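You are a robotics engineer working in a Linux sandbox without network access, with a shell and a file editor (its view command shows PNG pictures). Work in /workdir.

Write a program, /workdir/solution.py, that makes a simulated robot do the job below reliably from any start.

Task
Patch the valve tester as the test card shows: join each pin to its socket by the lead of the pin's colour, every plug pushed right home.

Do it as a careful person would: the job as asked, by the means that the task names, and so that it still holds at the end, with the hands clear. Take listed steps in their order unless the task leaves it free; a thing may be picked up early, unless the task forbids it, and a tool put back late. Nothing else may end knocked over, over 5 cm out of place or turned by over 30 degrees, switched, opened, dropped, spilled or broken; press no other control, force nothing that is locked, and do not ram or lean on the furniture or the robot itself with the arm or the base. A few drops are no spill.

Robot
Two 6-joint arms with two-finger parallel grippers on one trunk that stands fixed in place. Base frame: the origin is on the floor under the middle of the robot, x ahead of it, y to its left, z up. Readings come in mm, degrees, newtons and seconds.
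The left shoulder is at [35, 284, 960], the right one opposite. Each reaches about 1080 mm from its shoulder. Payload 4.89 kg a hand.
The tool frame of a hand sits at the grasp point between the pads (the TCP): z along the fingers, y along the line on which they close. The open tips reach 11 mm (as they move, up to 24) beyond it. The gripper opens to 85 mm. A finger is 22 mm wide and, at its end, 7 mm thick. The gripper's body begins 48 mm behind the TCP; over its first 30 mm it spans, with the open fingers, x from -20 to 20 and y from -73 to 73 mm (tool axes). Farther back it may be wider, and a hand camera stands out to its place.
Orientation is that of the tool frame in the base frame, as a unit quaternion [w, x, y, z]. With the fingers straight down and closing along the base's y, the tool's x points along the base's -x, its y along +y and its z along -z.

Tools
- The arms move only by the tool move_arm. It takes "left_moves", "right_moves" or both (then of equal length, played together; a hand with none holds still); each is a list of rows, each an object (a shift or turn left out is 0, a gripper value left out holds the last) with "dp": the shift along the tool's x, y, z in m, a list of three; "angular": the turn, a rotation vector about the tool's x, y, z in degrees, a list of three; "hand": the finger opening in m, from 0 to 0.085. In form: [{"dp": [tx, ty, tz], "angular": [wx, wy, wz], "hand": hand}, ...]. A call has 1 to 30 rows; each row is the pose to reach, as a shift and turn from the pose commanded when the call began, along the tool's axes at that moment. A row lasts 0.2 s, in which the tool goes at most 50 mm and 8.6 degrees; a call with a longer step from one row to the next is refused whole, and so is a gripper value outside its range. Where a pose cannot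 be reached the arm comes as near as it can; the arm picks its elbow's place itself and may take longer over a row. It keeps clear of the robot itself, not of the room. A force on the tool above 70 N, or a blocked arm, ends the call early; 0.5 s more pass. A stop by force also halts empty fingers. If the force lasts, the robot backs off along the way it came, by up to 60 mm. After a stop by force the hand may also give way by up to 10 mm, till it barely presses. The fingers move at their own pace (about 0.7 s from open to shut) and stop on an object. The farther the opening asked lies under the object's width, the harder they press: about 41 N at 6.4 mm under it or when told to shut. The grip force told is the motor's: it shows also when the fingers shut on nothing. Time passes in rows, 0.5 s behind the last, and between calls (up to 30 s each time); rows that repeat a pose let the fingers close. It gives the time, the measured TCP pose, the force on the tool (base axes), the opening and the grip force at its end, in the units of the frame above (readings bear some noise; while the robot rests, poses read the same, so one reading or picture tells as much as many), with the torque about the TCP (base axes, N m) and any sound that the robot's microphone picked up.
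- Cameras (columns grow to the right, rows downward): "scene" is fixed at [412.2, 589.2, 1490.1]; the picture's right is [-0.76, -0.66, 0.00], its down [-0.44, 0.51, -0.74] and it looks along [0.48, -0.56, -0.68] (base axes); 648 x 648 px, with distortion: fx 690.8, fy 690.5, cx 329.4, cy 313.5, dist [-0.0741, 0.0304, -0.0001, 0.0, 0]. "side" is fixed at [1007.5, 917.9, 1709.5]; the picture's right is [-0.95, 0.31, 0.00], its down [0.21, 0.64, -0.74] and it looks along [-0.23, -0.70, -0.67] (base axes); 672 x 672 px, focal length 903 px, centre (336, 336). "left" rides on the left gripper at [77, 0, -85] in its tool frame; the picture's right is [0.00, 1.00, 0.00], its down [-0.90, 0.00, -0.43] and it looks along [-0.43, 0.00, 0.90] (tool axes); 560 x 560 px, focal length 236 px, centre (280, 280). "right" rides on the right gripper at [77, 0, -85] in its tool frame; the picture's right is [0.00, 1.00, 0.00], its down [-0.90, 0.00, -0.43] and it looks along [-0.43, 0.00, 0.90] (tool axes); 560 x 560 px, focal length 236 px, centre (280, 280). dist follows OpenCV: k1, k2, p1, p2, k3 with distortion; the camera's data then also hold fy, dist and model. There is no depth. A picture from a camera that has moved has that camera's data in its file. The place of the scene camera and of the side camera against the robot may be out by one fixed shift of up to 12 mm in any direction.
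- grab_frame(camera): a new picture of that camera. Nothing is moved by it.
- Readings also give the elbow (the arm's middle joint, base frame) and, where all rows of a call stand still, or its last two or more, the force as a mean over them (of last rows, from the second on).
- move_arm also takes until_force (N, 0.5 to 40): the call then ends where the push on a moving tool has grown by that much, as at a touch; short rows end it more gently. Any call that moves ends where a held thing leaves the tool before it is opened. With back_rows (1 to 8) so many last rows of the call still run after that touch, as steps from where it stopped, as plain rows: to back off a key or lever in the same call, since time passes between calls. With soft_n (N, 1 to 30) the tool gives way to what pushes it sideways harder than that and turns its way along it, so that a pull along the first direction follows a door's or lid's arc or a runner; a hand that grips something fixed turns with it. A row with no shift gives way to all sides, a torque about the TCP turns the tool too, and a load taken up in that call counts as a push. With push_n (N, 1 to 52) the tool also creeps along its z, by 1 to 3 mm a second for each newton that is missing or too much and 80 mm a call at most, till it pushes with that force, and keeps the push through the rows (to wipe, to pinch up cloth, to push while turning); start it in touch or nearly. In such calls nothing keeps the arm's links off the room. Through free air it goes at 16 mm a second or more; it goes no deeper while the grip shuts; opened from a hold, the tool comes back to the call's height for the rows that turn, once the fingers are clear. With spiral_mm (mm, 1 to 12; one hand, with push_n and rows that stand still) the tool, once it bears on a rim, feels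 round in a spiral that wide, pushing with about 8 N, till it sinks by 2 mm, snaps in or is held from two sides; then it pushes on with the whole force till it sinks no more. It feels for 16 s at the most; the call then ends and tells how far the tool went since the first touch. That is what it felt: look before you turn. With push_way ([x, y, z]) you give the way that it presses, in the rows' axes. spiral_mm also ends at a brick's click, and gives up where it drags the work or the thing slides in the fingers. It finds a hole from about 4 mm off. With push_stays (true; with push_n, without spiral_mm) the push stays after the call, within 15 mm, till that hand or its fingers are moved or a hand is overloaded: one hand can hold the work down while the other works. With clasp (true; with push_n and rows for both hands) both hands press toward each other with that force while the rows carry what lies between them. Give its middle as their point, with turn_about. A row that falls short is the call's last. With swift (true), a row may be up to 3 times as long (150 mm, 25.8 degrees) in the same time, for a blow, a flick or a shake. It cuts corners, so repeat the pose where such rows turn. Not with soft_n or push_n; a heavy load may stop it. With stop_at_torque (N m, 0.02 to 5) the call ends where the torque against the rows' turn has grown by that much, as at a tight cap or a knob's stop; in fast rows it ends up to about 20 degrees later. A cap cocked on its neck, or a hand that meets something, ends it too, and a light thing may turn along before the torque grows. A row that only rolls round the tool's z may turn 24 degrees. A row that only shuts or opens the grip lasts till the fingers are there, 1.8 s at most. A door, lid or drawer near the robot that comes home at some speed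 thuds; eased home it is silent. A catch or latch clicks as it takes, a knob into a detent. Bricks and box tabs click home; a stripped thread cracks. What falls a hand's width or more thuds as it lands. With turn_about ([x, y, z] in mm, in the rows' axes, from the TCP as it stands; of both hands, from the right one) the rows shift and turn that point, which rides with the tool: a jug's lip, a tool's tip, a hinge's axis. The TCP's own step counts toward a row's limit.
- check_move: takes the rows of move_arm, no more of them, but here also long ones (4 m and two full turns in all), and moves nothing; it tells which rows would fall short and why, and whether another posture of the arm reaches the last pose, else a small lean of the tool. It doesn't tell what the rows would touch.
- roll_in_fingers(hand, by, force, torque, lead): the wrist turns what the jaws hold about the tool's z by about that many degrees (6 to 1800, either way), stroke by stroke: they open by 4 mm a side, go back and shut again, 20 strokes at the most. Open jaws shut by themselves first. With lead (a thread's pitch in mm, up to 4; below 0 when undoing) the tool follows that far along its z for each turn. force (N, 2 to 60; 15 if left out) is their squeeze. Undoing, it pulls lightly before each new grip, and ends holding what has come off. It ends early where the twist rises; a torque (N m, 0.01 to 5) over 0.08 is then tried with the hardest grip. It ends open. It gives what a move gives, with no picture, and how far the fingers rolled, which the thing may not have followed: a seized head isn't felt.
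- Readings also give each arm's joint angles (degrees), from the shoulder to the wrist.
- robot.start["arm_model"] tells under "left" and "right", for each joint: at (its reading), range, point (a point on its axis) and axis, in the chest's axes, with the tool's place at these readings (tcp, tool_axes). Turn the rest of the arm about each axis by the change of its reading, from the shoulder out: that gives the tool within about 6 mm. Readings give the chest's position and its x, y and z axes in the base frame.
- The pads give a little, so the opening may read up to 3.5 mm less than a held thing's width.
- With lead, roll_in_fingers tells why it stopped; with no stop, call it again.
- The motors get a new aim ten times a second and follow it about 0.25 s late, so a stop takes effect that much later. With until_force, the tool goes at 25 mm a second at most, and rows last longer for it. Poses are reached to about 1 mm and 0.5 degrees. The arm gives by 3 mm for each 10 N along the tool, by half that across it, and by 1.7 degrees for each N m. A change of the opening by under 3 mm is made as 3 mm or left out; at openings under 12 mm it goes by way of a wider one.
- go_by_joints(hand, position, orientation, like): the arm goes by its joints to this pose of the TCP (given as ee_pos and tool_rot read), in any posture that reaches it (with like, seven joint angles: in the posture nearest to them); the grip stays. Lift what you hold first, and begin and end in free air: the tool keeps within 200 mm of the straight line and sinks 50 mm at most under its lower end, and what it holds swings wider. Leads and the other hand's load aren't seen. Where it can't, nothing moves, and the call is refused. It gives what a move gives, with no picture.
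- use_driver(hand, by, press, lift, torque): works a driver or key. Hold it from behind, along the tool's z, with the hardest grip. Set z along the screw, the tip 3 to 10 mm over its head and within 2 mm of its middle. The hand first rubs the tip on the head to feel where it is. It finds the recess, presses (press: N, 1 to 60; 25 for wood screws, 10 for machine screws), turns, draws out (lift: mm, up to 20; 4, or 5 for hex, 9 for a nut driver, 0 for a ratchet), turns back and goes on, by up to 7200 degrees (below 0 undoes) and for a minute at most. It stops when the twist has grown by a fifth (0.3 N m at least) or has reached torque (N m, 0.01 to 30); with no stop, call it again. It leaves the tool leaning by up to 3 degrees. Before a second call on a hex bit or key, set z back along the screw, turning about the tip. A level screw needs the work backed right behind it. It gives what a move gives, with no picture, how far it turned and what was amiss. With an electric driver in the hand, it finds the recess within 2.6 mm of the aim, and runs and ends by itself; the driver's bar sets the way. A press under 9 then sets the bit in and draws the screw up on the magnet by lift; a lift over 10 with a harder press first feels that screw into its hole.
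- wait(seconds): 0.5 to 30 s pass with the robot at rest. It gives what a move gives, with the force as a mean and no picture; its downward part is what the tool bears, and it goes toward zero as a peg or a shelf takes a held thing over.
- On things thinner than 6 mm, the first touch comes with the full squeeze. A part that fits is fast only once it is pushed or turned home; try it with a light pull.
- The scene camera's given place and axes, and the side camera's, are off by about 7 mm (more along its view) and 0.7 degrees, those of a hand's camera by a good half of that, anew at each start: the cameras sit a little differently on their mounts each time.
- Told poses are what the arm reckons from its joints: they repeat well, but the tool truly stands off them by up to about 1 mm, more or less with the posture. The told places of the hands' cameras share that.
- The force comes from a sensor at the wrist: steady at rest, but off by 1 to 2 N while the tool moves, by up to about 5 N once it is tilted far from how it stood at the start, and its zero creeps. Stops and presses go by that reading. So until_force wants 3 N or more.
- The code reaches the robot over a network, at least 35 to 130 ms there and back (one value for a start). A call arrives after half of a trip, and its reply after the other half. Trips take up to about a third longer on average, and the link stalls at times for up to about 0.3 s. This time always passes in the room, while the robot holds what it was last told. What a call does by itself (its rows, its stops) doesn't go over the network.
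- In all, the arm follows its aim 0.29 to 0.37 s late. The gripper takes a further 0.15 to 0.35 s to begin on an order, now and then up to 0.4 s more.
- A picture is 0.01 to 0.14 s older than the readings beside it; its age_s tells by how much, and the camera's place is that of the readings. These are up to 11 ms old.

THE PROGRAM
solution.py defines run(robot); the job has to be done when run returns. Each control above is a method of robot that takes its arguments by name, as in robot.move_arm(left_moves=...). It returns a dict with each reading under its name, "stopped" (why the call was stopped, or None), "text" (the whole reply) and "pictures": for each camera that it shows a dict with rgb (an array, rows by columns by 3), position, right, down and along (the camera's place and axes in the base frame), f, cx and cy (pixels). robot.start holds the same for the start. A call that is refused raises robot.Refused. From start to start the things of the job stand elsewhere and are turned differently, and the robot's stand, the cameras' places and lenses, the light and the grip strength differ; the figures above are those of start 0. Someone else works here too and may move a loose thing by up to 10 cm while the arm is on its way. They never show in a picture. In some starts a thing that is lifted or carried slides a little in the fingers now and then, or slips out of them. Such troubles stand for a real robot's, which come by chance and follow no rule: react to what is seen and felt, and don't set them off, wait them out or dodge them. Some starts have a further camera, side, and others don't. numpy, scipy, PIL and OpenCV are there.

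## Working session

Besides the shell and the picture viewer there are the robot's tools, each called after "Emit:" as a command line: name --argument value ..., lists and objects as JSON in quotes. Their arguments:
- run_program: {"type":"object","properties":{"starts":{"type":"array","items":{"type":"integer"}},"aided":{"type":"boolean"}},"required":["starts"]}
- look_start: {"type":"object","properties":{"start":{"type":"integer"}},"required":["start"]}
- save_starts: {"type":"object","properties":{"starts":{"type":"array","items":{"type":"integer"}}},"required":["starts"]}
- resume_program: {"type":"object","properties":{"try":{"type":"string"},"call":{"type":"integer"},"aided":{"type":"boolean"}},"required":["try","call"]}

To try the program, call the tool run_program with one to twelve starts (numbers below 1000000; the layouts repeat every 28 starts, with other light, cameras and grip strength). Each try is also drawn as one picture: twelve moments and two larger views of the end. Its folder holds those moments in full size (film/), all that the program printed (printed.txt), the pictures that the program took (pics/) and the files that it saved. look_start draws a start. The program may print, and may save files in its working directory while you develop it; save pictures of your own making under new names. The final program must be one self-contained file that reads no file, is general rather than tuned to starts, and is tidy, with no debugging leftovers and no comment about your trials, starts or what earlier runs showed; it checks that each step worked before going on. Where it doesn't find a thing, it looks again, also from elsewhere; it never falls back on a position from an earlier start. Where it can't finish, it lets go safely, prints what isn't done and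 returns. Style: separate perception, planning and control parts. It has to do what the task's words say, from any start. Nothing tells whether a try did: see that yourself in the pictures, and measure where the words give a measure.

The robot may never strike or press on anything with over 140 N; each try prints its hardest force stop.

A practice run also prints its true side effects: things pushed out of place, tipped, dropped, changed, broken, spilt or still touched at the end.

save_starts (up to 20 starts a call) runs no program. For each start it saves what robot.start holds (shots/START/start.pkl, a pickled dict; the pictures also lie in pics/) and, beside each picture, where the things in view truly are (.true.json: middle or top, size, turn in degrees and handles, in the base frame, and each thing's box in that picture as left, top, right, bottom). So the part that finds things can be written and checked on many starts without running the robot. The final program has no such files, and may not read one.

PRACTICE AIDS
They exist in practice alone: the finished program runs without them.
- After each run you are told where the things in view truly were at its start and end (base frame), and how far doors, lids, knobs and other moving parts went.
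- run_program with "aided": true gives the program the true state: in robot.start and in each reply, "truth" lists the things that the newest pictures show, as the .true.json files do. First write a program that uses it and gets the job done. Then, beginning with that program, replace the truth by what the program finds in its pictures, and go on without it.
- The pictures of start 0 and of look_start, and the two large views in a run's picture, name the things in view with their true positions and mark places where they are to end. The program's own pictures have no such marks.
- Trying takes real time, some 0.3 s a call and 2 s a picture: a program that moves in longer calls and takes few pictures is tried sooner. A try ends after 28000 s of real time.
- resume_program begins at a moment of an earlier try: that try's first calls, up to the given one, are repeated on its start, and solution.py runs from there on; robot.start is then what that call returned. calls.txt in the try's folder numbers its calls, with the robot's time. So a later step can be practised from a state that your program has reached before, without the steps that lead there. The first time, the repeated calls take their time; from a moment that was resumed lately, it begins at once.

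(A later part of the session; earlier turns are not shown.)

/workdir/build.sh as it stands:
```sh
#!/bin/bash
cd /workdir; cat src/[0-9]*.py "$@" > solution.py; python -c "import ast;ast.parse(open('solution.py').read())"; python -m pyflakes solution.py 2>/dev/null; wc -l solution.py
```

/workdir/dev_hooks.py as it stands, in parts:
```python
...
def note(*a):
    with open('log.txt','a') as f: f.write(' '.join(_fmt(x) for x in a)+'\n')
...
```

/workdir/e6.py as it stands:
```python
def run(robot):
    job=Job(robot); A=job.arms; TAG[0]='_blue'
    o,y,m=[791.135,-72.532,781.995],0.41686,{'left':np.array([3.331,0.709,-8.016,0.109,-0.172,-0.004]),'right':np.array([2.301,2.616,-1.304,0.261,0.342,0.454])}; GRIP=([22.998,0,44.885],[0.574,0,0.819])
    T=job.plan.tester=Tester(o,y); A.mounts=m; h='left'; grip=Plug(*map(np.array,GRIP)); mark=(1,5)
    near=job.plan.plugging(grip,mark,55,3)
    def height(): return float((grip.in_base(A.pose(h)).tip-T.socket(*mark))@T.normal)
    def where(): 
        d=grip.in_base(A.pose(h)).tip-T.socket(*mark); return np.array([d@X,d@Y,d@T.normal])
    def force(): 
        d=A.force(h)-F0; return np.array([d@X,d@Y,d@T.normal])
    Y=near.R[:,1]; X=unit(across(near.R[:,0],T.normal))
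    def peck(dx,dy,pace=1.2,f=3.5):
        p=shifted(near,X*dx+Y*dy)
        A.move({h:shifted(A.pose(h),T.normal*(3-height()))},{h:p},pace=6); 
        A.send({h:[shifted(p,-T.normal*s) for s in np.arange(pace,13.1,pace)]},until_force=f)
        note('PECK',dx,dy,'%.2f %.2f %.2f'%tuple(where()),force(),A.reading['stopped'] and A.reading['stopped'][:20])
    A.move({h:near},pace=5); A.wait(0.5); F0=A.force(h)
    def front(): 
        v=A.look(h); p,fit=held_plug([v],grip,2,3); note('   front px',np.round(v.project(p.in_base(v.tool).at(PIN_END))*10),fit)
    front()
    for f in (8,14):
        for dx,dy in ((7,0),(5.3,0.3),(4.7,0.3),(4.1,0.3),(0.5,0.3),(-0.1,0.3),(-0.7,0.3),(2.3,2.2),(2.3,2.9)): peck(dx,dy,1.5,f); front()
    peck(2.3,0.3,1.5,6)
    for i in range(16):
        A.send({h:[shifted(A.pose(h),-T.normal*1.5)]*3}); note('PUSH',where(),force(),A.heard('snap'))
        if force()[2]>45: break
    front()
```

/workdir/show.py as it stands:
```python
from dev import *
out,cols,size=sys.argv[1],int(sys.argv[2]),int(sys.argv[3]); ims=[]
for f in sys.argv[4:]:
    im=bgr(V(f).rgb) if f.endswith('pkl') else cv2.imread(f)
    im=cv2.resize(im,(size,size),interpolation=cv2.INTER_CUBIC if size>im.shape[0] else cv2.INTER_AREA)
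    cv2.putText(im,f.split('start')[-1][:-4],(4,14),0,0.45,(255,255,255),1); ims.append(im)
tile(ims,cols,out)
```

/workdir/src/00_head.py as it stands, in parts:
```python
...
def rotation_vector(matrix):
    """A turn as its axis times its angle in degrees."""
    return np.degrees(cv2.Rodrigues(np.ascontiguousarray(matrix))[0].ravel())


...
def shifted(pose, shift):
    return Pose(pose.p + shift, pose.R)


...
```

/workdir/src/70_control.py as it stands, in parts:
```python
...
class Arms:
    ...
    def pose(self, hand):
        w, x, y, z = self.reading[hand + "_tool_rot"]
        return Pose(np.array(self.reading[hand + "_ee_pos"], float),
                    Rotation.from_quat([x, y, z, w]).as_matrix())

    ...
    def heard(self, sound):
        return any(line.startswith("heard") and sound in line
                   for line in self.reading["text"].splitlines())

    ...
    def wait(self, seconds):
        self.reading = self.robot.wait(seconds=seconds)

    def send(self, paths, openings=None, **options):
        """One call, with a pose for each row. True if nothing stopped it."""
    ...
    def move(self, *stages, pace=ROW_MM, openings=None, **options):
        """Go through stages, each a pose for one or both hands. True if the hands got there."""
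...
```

```bash
cd /workdir; grep "PECK\|PUSH\|front px" runs/010_start6/log.txt | cut -c1-400
```

```text
   front px [2757. 2928.] 0.73
PECK 7 0 7.04 0.57 1.46 [-0.2 -0.1  1.2] stopped in row 6 (le
   front px [2758. 2937.] 0.73
PECK 5.30 0.30 4.51 0.30 1.25 [-1.1 -0.2  0.1] stopped in row 6 (le
   front px [2758. 2931.] 0.73
PECK 4.70 0.30 4.62 0.66 1.59 [-1.4  0.3  0.7] stopped in row 6 (le
   front px [2755. 2930.] 0.72
PECK 4.10 0.30 2.15 0.21 -6.93 [-3.1  0.6  2.9] None
   front px [2753. 2946.] 0.71
PECK 0.50 0.30 0.71 1.04 1.38 [-0.  -0.2 -0.1] stopped in row 6 (le
   front px [2758. 2936.] 0.76
PECK -0.10 0.30 0.15 0.34 1.33 [-0.5  0.5  0.5] stopped in row 6 (le
   front px [2758. 2936.] 0.75
PECK -0.70 0.30 -0.78 1.17 1.49 [-0.3 -0.2  1.2] stopped in row 6 (le
   front px [2757. 2933.] 0.75
PECK 2.30 2.20 2.22 1.95 1.15 [-0.3  0.2 -0.9] stopped in row 7 (le
   front px [2757. 2936.] 0.75
PECK 2.30 2.90 2.39 3.09 1.38 [-0.2 -0.   0.1] stopped in row 5 (le
   front px [2757. 2940.] 0.75
PECK 7 0 7.34 -0.30 1.22 [-0.4 -0.4  0.7] stopped in row 8 (le
   front px [2757. 2938.] 0.76
PECK 5.30 0.30 3.14 0.17 -4.66 [-2.9 -1.7  5.5] None
   front px [2756. 2940.] 0.76
PECK 4.70 0.30 5.31 -0.04 -4.18 [-0.5 -2.9  7.6] None
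   front px [2756. 2945.] 0.74
PECK 4.10 0.30 5.06 0.47 -1.18 [ 3.1 -1.2  0.7] stopped in row 8 (le
   front px [2755. 2933.] 0.72
PECK 0.50 0.30 0.39 0.12 1.15 [-0.5 -0.3  0.6] stopped in row 8 (le
   front px [2754. 2941.] 0.73
PECK -0.10 0.30 0.01 1.16 1.42 [ 0.3 -0.7  2.1] stopped in row 8 (le
   front px [2755. 2938.] 0.73
PECK -0.70 0.30 -0.45 0.03 1.37 [-0.3 -0.1  1.9] stopped in row 8 (le
   front px [2757. 2946.] 0.73
PECK 2.30 2.20 2.50 2.24 1.45 [-0.8 -0.3  2.3] stopped in row 8 (le
   front px [2754. 2938.] 0.72
PECK 2.30 2.90 2.17 3.31 1.10 [-0.6 -0.6  0.2] stopped in row 8 (le
   front px [2757. 2944.] 0.74
PECK 2.30 0.30 2.11 0.98 1.25 [-0.6  0.3 -0.2] stopped in row 5 (le
PUSH [2.2 1.  1.2] [-0.3  0.6  2.4] False
PUSH [2.1 0.9 1.3] [ 2.4 -0.2  6.1] False
PUSH [2.  0.9 1.3] [ 2.5 -0.3  7.6] False
PUSH [2.1 0.9 1.2] [ 3.2 -1.5 11.1] False
PUSH [2.1 1.  1.2] [ 3.2 -1.5 12.5] False
PUSH [2.1 0.9 1.3] [ 5.3 -0.9 16.2] False
PUSH [2.1 0.9 1.2] [ 6.2 -2.3 18.7] False
PUSH [2.  1.  1.1] [ 6.  -2.2 20.2] False
PUSH [2.  1.  1.2] [ 6.7 -3.6 24.1] False
PUSH [2.  1.  1.1] [ 8.4 -2.9 26.3] False
PUSH [2.  1.1 1.1] [ 9.3 -4.1 30.1] False
PUSH [1.9 1.1 1.2] [ 9.4 -3.7 31.8] False
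PUSH [1.7 1.2 1.2] [ 9.1 -4.5 35.3] False
PUSH [1.5 1.1 1.1] [ 9.2 -4.6 36.7] False
PUSH [1.6 1.2 1.1] [ 9.7 -4.6 38.3] False
PUSH [0.  1.  0.9] [ 8.5 -4.9 41.4] False
   front px [2754. 2943.] 0.75
```

```bash
cd /workdir; python - <<'EOF'
s=open('e6.py').read()
i=s.index("    def front()")
s=s[:i]+'''    A.move({h:shifted(near,T.normal*20)}); C=A.pose(h); R=C.R; cmd=C.p.copy()
    def raw(dps,**o):
        nonlocal cmd
        A.reading=robot.move_arm(left_moves=[{'dp':(R.T@d/1000).tolist()} for d in dps],**o); cmd=cmd+dps[-1]
        e=A.pose(h).p-cmd; note('RAW',len(dps),dps[-1],'%.2f %.2f %.2f'%(e@X,e@Y,e@T.normal),'%.2f %.2f %.2f'%tuple(rotation_vector(R.T@A.pose(h).R)),A.reading['time'])
    Z=T.normal
    for i in range(4): raw([0*Z])
    for i in range(3): raw([0*Z]*5)
    for i in range(4):
        raw([-Z*s for s in np.arange(1,9)]); raw([Z*s for s in np.arange(1,9)])
    for i in range(4):
        raw([-Z*s for s in np.arange(1,9)],until_force=8); raw([Z*8])
    for i in range(4): raw([X*0.5])
    for i in range(4): raw([Y*0.5]*3)
    for i in range(2):
        A.wait(1); e=A.pose(h).p-cmd; note('WAIT','%.2f %.2f %.2f'%(e@X,e@Y,e@T.normal))
'''
open('e7.py','w').write(s)
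EOF
./build.sh dev_hooks.py e7.py
```

```text
1665 solution.py
```

Emit:
resume_program --try "007_start6" --call 76 --aided true

```text
start 6: the program ran to its end; ended at 183 s after 36 calls; force stops 0; side effects: vt blue lead a is still touched; vt blue lead b is still touched; picture: runs/011_start6/film.png
truly, at the start (base frame, mm): brown test lead middle [684.0, 160.0, 743.0]; brown test plug middle [675.0, 74.0, 746.0], turned 5.0 degrees; brown test plug middle [708.0, 77.0, 746.0], turned 5.0 degrees; red test lead middle [814.0, -421.0, 743.0]; red test plug middle [795.0, -336.0, 746.0], turned 1.0 degrees; red test plug middle [829.0, -335.0, 746.0], turned 1.0 degrees; orange test lead middle [883.0, 242.0, 743.0]; orange test plug middle [865.0, 157.0, 746.0], turned 0.0 degrees; orange test plug middle [899.0, 156.0, 746.0], turned 0.0 degrees; yellow test lead middle [637.0, -427.0, 743.0]; yellow test plug middle [653.0, -341.0, 746.0], turned -22.0 degrees; yellow test plug middle [684.0, -353.0, 746.0], turned -21.0 degrees; green test lead middle [739.0, 251.0, 743.0]; green test plug middle [722.0, 165.0, 746.0], turned 0.0 degrees; green test plug middle [756.0, 165.0, 746.0], turned 0.0 degrees; blue test lead middle [955.0, -398.0, 743.0]
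truly, at the end (base frame, mm): brown test lead middle [684.0, 160.0, 743.0]; brown test plug middle [675.0, 74.0, 746.0], turned 5.0 degrees; brown test plug middle [708.0, 77.0, 746.0], turned 5.0 degrees; red test lead middle [814.0, -421.0, 743.0]; red test plug middle [795.0, -336.0, 746.0], turned 1.0 degrees; red test plug middle [829.0, -335.0, 746.0], turned 1.0 degrees; orange test lead middle [883.0, 242.0, 743.0]; orange test plug middle [865.0, 157.0, 746.0], turned 0.0 degrees; orange test plug middle [899.0, 156.0, 746.0], turned 0.0 degrees; yellow test lead middle [637.0, -427.0, 743.0]; yellow test plug middle [653.0, -341.0, 746.0], turned -22.0 degrees; yellow test plug middle [684.0, -353.0, 746.0], turned -21.0 degrees; green test lead middle [739.0, 251.0, 743.0]; green test plug middle [722.0, 165.0, 746.0], turned 0.0 degrees; green test plug middle [756.0, 165.0, 746.0], turned 0.0 degrees; blue test lead middle [772.0, -162.0, 924.0]
```

```bash
cd /workdir; grep "RAW\|WAIT" runs/011_start6/log.txt | cut -c1-400
```

```text
RAW 1 [-0. -0.  0.] -0.21 0.12 0.03 0.04 -0.14 -0.04 131.90
RAW 1 [-0. -0.  0.] -0.13 0.18 0.03 0.04 -0.14 -0.04 132.80
RAW 1 [-0. -0.  0.] -0.15 0.21 0.12 0.04 -0.14 -0.04 133.80
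RAW 1 [-0. -0.  0.] -0.15 0.21 0.12 0.04 -0.14 -0.04 134.70
RAW 5 [-0. -0.  0.] -0.15 0.21 0.12 0.04 -0.14 -0.04 136.40
RAW 5 [-0. -0.  0.] -0.15 0.21 0.12 0.04 -0.14 -0.04 138.10
RAW 5 [-0. -0.  0.] -0.15 0.21 0.12 0.04 -0.14 -0.04 139.80
RAW 8 [ 2.7  0.  -7.5] 0.11 -0.36 0.58 0.04 -0.14 -0.04 142.10
RAW 8 [-2.7 -0.   7.5] -0.35 -0.20 0.41 0.04 -0.14 -0.04 144.40
RAW 8 [ 2.7  0.  -7.5] -0.92 -0.29 0.34 0.04 -0.14 -0.04 146.70
RAW 8 [-2.7 -0.   7.5] -1.05 -0.08 0.02 0.04 -0.14 -0.04 149.00
RAW 8 [ 2.7  0.  -7.5] -0.71 0.10 0.59 0.04 -0.14 -0.04 151.30
RAW 8 [-2.7 -0.   7.5] -0.68 0.10 0.15 0.04 -0.14 -0.04 153.60
RAW 8 [ 2.7  0.  -7.5] -0.44 0.41 0.55 0.04 -0.14 -0.04 155.90
RAW 8 [-2.7 -0.   7.5] -0.25 0.52 -0.21 0.04 -0.14 -0.04 158.20
RAW 8 [ 2.7  0.  -7.5] -0.27 0.53 0.55 0.04 -0.14 -0.04 160.40
RAW 1 [-2.7 -0.   7.5] -0.43 0.26 -0.49 0.09 -0.05 -0.05 161.30
RAW 8 [ 2.7  0.  -7.5] -0.46 0.28 0.58 0.04 -0.14 -0.04 163.70
RAW 1 [-2.7 -0.   7.5] -0.61 -0.17 -0.29 0.09 -0.05 -0.05 164.60
RAW 8 [ 2.7  0.  -7.5] -0.81 0.43 0.89 0.04 -0.14 -0.04 166.80
RAW 1 [-2.7 -0.   7.5] -0.15 -0.14 0.22 0.04 -0.14 -0.04 167.80
RAW 8 [ 2.7  0.  -7.5] -0.74 -0.03 0.62 0.04 -0.14 -0.04 170.10
RAW 1 [-2.7 -0.   7.5] -0.48 -0.19 -0.26 0.09 -0.05 -0.05 170.90
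RAW 1 [-0.3  0.4 -0.1] -0.34 0.12 -0.00 0.04 -0.14 -0.04 171.80
RAW 1 [-0.3  0.4 -0.1] -0.92 0.06 -0.00 0.04 -0.14 -0.04 172.80
RAW 1 [-0.3  0.4 -0.1] -0.25 0.31 0.17 0.04 -0.14 -0.04 173.60
RAW 1 [-0.3  0.4 -0.1] -0.83 0.25 0.17 0.04 -0.14 -0.04 174.50
RAW 3 [0.4 0.3 0.1] -0.83 -0.25 0.17 0.04 -0.14 -0.04 175.80
RAW 3 [0.4 0.3 0.1] -0.77 0.21 -0.42 0.04 -0.14 -0.04 177.10
RAW 3 [0.4 0.3 0.1] -0.77 -0.29 -0.42 0.04 -0.14 -0.04 178.40
RAW 3 [0.4 0.3 0.1] -0.36 0.53 0.44 0.04 -0.14 -0.04 179.70
WAIT -0.36 0.53 0.44
WAIT -0.36 0.53 0.44
```

```bash
cd /workdir; python - <<'EOF'
s=open('e6.py').read()
i=s.index("    for f in (8,14)")
s=s[:i]+'''    peck(2.3,0.3,1.5,6)
    n=0
    for i in range(24):
        A.send({h:[shifted(A.pose(h),-T.normal*1.5)]*3}); note('PUSH',where(),force(),A.heard('snap'),A.reading['left_moment'])
        if force()[2]>40: break
    front()
    for i in range(30):
        A.send({h:[shifted(A.pose(h),T.normal*1.5)]*3}); note('PULL',where(),force(),[l for l in A.reading['text'].splitlines() if 'heard' in l],A.reading['stopped'])
        if where()[2]>3: break
    front()
'''
open('e7.py','w').write(s)
EOF
./build.sh dev_hooks.py e7.py
```

```text
1662 solution.py
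```

Emit:
resume_program --try "007_start6" --call 76 --aided true

```text
start 6: the program ran to its end; ended at 199 s after 58 calls; force stops 0; side effects: vt blue lead a is still touched; vt blue lead b is still touched; picture: runs/012_start6/film.png
truly, at the start (base frame, mm): brown test lead middle [684.0, 160.0, 743.0]; brown test plug middle [675.0, 74.0, 746.0], turned 5.0 degrees; brown test plug middle [708.0, 77.0, 746.0], turned 5.0 degrees; red test lead middle [814.0, -421.0, 743.0]; red test plug middle [795.0, -336.0, 746.0], turned 1.0 degrees; red test plug middle [829.0, -335.0, 746.0], turned 1.0 degrees; orange test lead middle [883.0, 242.0, 743.0]; orange test plug middle [865.0, 157.0, 746.0], turned 0.0 degrees; orange test plug middle [899.0, 156.0, 746.0], turned 0.0 degrees; yellow test lead middle [637.0, -427.0, 743.0]; yellow test plug middle [653.0, -341.0, 746.0], turned -22.0 degrees; yellow test plug middle [684.0, -353.0, 746.0], turned -21.0 degrees; green test lead middle [739.0, 251.0, 743.0]; green test plug middle [722.0, 165.0, 746.0], turned 0.0 degrees; green test plug middle [756.0, 165.0, 746.0], turned 0.0 degrees; blue test lead middle [955.0, -398.0, 743.0]
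truly, at the end (base frame, mm): brown test lead middle [684.0, 160.0, 743.0]; brown test plug middle [675.0, 74.0, 746.0], turned 5.0 degrees; brown test plug middle [708.0, 77.0, 746.0], turned 5.0 degrees; red test lead middle [814.0, -421.0, 743.0]; red test plug middle [795.0, -336.0, 746.0], turned 1.0 degrees; red test plug middle [829.0, -335.0, 746.0], turned 1.0 degrees; orange test lead middle [883.0, 242.0, 743.0]; orange test plug middle [865.0, 157.0, 746.0], turned 0.0 degrees; orange test plug middle [899.0, 156.0, 746.0], turned 0.0 degrees; yellow test lead middle [637.0, -427.0, 743.0]; yellow test plug middle [653.0, -341.0, 746.0], turned -22.0 degrees; yellow test plug middle [684.0, -353.0, 746.0], turned -21.0 degrees; green test lead middle [739.0, 251.0, 743.0]; green test plug middle [722.0, 165.0, 746.0], turned 0.0 degrees; green test plug middle [756.0, 165.0, 746.0], turned 0.0 degrees; blue test lead middle [775.0, -162.0, 914.0]
```

```bash
cd /workdir; grep "PECK\|PUSH\|PULL\|front px" runs/012_start6/log.txt | cut -c1-400
```

```text
   front px [2757. 2928.] 0.73
PECK 2.30 0.30 1.65 0.73 -0.13 [ 0.  -0.1 -0.2] stopped in row 4 (le
PUSH [ 1.9  0.  -1.6] [-0.4 -0.2 -0.4] False [0.19, -0.28, 0.37]
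PUSH [ 2.1  0.4 -2.4] [-0.1 -1.7  0.1] False [0.13, -0.21, 0.32]
PUSH [ 2.1  0.2 -3.5] [-1.4 -1.8  2.5] False [0.13, -0.18, 0.32]
PUSH [ 2.4  0.4 -4.3] [ 0.7 -2.   4.1] False [0.20, -0.15, 0.35]
PUSH [ 2.   0.3 -5.3] [ 1.5 -1.8  5.3] False [0.13, -0.22, 0.33]
PUSH [ 2.1  0.2 -7.7] [-1.6 -1.3  3.1] False [0.10, -0.26, 0.33]
PUSH [ 2.1  0.4 -9.3] [-2.2 -1.2  3.3] False [0.13, -0.18, 0.31]
PUSH [ 2.1  0.3 -9.9] [-1.2 -1.7  4.7] False [0.11, -0.24, 0.31]
PUSH [  2.    0.5 -10.4] [ 0.8 -1.3  7. ] False [0.20, -0.15, 0.34]
PUSH [  2.3   0.1 -10.9] [ 0.9 -1.1  8.4] False [0.22, -0.16, 0.34]
PUSH [  2.3   0.1 -11.4] [ 1.5 -2.7 10.6] False [0.21, -0.15, 0.37]
PUSH [  1.9   0.4 -11.7] [ 1.2 -2.3 12.1] False [0.23, -0.13, 0.34]
PUSH [  2.    0.3 -12.1] [ 1.6 -2.3 13.9] False [0.20, -0.16, 0.36]
PUSH [  2.    0.4 -12.6] [ 2.  -3.3 15.8] False [0.18, -0.11, 0.32]
PUSH [  2.1   0.2 -16.3] [ 0.7 -2.4 10.4] True [0.11, -0.17, 0.29]
PUSH [  2.    0.2 -16.3] [ 2.4 -2.6 13.6] False [0.19, -0.16, 0.33]
PUSH [  2.    0.2 -16.3] [ 3.2 -3.5 16.1] False [0.18, -0.08, 0.28]
PUSH [  1.9   0.2 -16.4] [ 3.4 -3.2 19.1] False [0.16, -0.10, 0.27]
PUSH [  1.9   0.2 -16.4] [ 3.9 -4.2 21.3] False [0.12, -0.09, 0.24]
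PUSH [  1.8   0.3 -16.3] [ 3.2 -4.1 24.6] False [0.17, -0.10, 0.29]
PUSH [  1.6   0.3 -16.5] [ 5.4 -3.9 26.5] False [0.18, -0.14, 0.30]
PUSH [  1.4   0.2 -16.5] [ 7.  -5.1 28.7] False [0.10, -0.12, 0.23]
PUSH [  1.3   0.2 -16.4] [ 6.7 -4.4 32.1] False [0.10, -0.13, 0.25]
PUSH [  1.3   0.3 -16.6] [ 7.1 -5.7 34.3] False [0.07, -0.13, 0.21]
   front px [2754. 2905.] 0.68
PULL [  1.2   0.2 -16.5] [ 6.6 -4.3 32.4] [] None
PULL [  1.3   0.2 -16.6] [ 6.8 -4.6 30.5] [] None
PULL [  1.2   0.2 -16.5] [ 4.5 -5.1 26.7] [] None
PULL [  1.3   0.2 -16.6] [ 3.8 -3.8 24.1] [] None
PULL [  1.3   0.3 -16.5] [ 3.9 -4.5 21.1] [] None
PULL [  1.3   0.2 -16.5] [ 3.7 -2.8 18.8] [] None
PULL [  1.2   0.1 -16.5] [ 3.6 -3.4 17.4] [] None
PULL [  1.2   0.1 -16.5] [ 0.3 -1.9 12.5] [] None
PULL [  1.3   0.2 -16.5] [ 0.3 -2.1 10.8] [] None
PULL [  1.3   0.1 -16.5] [-0.1 -1.2  7.1] [] None
PULL [  1.4   0.2 -16.5] [-0.1 -1.9  5.5] [] None
PULL [  1.4   0.2 -16.5] [-2.8 -1.5  3.5] [] None
PULL [  1.4   0.2 -16.6] [-3.2 -0.7 -0.4] [] None
PULL [  1.5   0.2 -16.5] [-2.9 -0.9 -1.8] [] None
PULL [  1.6   0.2 -16.6] [-3.9 -0.1 -5.9] [] None
PULL [  1.7   0.1 -16.6] [-3.5  0.1 -7.4] [] None
PULL [  1.8   0.1 -16.5] [ -6.2   1.3 -10.2] [] None
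PULL [  1.9   0.  -15.3] [ -6.3   0.4 -10.7] [] None
PULL [  2.1   0.  -14.2] [ -6.3   0.5 -10.8] [] None
PULL [  2.    0.1 -12.7] [ -4.1  -0.1 -11.6] [] None
PULL [ 2.  -0.2 -5.3] [-0.2 -1.8 -3.8] [] None
PULL [ 1.8  0.1 -2.9] [ 0.6 -1.6  0.1] [heard: pop] None
PULL [ 1.9  0.2 -1.9] [ 0.5 -0.9 -1.6] [] None
PULL [1.4 0.9 0.2] [ 0.  -0.2 -0.7] [] None
PULL [1.3 0.4 1.4] [-0.1 -0.3 -1.4] [] None
PULL [1.9 0.8 2.9] [-0.1 -0.4 -1.2] [] None
PULL [1.6 0.3 4.3] [-0.5 -0.1 -0.9] [] None
   front px [2757. 2927.] 0.71
```

```bash
cd /workdir; for s in 1 4 6 19 25; do echo start $s; grep "^hanging\|=====" runs/007_start$s/log.txt | cut -c1-200 | head -12; done; ls runs/008_start6; python show.py v/a.png 3 600 runs/008_start6/s00[1-4]* runs/007_start6/s058*pkl runs/007_start6/s059*pkl
```

```text
start 1
===== blue
hanging Plug(mid [762.2 271.7 819.3] ax [-0.06 -0.05 -1.  ]) 0.92 expected [758.5 275.7 820.1] held Plug(mid [ 712.   215.2 1004.6] ax [-0.45 -0.59 -0.68])
hanging Plug(mid [764.2 271.9 821.4] ax [ 0.18  0.2  -0.96]) 0.92 expected [757.8 274.9 819.9] held Plug(mid [ 822.8  314.8 1004.5] ax [ 0.63  0.38 -0.67])
===== purple
hanging Plug(mid [791.9 267.8 819.8] ax [ 0.05  0.11 -0.99]) 0.91 expected [757.6 275.3 818.7] held Plug(mid [ 805.3  335.9 1005.2] ax [ 0.47  0.59 -0.66])
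hanging Plug(mid [761.7 286.6 827.8] ax [ 0.39  0.01 -0.92]) 0.87 expected [756.4 275.7 819.5] held Plug(mid [ 821.6  236.6 1003.7] ax [ 0.63 -0.38 -0.68])
    TAG[0]='_'+c; self.arms._grips=self.grips; note('=====',c); return _patch(self,c)
start 4
===== blue
hanging Plug(mid [753.1 276.5 816.6] ax [-0.03 -0.03 -1.  ]) 0.90 expected [747.3 280.6 818.2] held Plug(mid [ 701.4  219.4 1003.2] ax [-0.45 -0.59 -0.67])
hanging Plug(mid [754.7 275.9 820.8] ax [ 0.18  0.21 -0.96]) 0.94 expected [747.7 280.8 819.5] held Plug(mid [ 813.2  319.6 1004. ] ax [ 0.63  0.38 -0.68])
===== purple
hanging Plug(mid [749.8 283.  819.7] ax [-0.04  0.03 -1.  ]) 0.95 expected [748.9 281.  819.8] held Plug(mid [ 694.7  343.  1023.3] ax [-0.59  0.67 -0.46])
hanging Plug(mid [755.2 283.4 819. ] ax [ 0.06 -0.1  -0.99]) 0.90 expected [748.1 279.7 819.8] held Plug(mid [ 813.5  240.7 1004.1] ax [ 0.63 -0.38 -0.68])
===== yellow
hanging Plug(mid [760.5 266.9 818.8] ax [-0.05 -0.01 -1.  ]) 0.80 expected [747.4 280.6 820.1] held Plug(mid [ 700.8  219.6 1005.8] ax [-0.45 -0.59 -0.66])
hanging Plug(mid [748.6 281.7 826.2] ax [ 0.04  0.21 -0.98]) 0.82 expected [748.3 279.6 820.1] held Plug(mid [ 813.2  319.7 1004.8] ax [ 0.63  0.38 -0.67])
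    TAG[0]='_'+c; self.arms._grips=self.grips; note('=====',c); return _patch(self,c)
start 6
===== blue
hanging Plug(mid [733.6 220.9 813.2] ax [-0.07  0.02 -1.  ]) 0.95 expected [730.1 219.2 819.9] held Plug(mid [ 683.5  158.6 1004.8] ax [-0.45 -0.58 -0.67])
hanging Plug(mid [739.3 213.7 817. ] ax [ 0.15  0.14 -0.98]) 0.92 expected [729.1 220.2 819.3] held Plug(mid [ 794.1  259.5 1003.6] ax [ 0.63  0.38 -0.68])
===== purple
hanging Plug(mid [749.7 218.9 812.7] ax [ 0.02  0.1  -1.  ]) 0.89 expected [729.5 219.4 818.5] held Plug(mid [ 732.9  294.7 1001.9] ax [ 0.03  0.73 -0.69])
hanging Plug(mid [732.3 226.  824.4] ax [ 0.22 -0.06 -0.97]) 0.91 expected [730.2 219.5 819.3] held Plug(mid [ 795.4  180.1 1004. ] ax [ 0.63 -0.38 -0.67])
===== yellow
hanging Plug(mid [734.1 211.7 819.8] ax [-0.07 -0.   -1.  ]) 0.82 expected [728.5 219.8 818.2] held Plug(mid [ 674.2  157.9 1022.2] ax [-0.59 -0.67 -0.46])
hanging Plug(mid [729.4 217.6 821.6] ax [-0.01  0.11 -0.99]) 0.88 expected [729.  220.1 819.2] held Plug(mid [ 794.6  258.6 1003.5] ax [ 0.63  0.37 -0.68])
    TAG[0]='_'+c; self.arms._grips=self.grips; note('=====',c); return _patch(self,c)
start 19
===== blue
hanging Plug(mid [791.5 218.8 819.2] ax [-0.12  0.04 -0.99]) 0.94 expected [785.2 221.7 820.5] held Plug(mid [ 738.8  160.7 1005.1] ax [-0.45 -0.59 -0.67])
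hanging Plug(mid [793.8 218.4 821.3] ax [ 0.21  0.21 -0.96]) 0.95 expected [787.  221.6 820.2] held Plug(mid [ 851.8  261.5 1004.6] ax [ 0.63  0.38 -0.68])
===== purple
hanging Plug(mid [791.2 218.3 825.4] ax [ 0.06  0.13 -0.99]) 0.90 expected [786.5 221.5 820.3] held Plug(mid [ 733.6  272.  1050.6] ax [-0.72  0.69 -0.08])
hanging Plug(mid [798.3 232.7 810. ] ax [-0.    0.02 -1.  ]) 0.96 expected [785.1 220.9 819.6] held Plug(mid [ 850.8  182.5 1003.8] ax [ 0.64 -0.37 -0.68])
===== grey
hanging Plug(mid [757.9 226.4 829.1] ax [ 0.01  0.6  -0.8 ]) 0.62 expected [784.6 221.5 819.8] held Plug(mid [ 739.2  160.5 1004.2] ax [-0.45 -0.59 -0.67])
hanging Plug(mid [760.1 225.4 826.5] ax [ 0.35  0.18 -0.92]) 0.57 expected [757.9 226.4 829.1] held Plug(mid [ 739.2  160.6 1004.3] ax [-0.44 -0.59 -0.67])
hanging Plug(mid [761.  224.6 826. ] ax [ 0.22  0.33 -0.92]) 0.57 expected [760.1 225.4 826.5] held Plug(mid [ 739.1  160.5 1004.2] ax [-0.45 -0.59 -0.67])
hanging Plug(mid [760.2 225.2 827.1] ax [ 0.17  0.43 -0.89]) 0.56 expected [761.  224.6 826. ] held Plug(mid [ 739.2  160.6 1004.2] ax [-0.45 -0.59 -0.67])
hanging Plug(mid [760.9 225.  827. ] ax [ 0.14  0.46 -0.88]) 0.63 expected [785.1 221.5 819.4] held Plug(mid [ 739.   160.4 1004.3] ax [-0.44 -0.59 -0.67])
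start 25
===== blue
hanging Plug(mid [783.5 280.6 818.3] ax [-0.01 -0.06 -1.  ]) 0.92 expected [770.1 283.5 817.3] held Plug(mid [ 773.2  206.7 1002.8] ax [ 0.03 -0.74 -0.67])
hanging Plug(mid [770.4 277.1 825.2] ax [ 0.3   0.   -0.95]) 0.90 expected [769.7 282.4 819.4] held Plug(mid [ 834.8  321.5 1003.5] ax [ 0.63  0.38 -0.68])
===== purple
hanging Plug(mid [774.9 286.3 815.1] ax [-0.03  0.04 -1.  ]) 0.91 expected [770.6 283.8 817.5] held Plug(mid [ 723.8  344.5 1002.7] ax [-0.45  0.59 -0.67])
hanging Plug(mid [775.9 288.1 825.3] ax [ 0.18 -0.11 -0.98]) 0.90 expected [770.  282.8 819.4] held Plug(mid [ 843.9  250.4 1014. ] ax [ 0.76 -0.33 -0.57])
===== yellow
    TAG[0]='_'+c; self.arms._grips=self.grips; note('=====',c); return _patch(self,c)
calls.txt
film
film.png
log.txt
pics
printed.txt
s001_scene_run_yellow.jpg
s002_right_run_yellow.pkl
s003_scene_run_yellow.jpg
s004_right_run_yellow.pkl
s005_scene_run_yellow.jpg
s006_right_run_yellow.pkl
s007_side_run_yellow.jpg
solution.py
```

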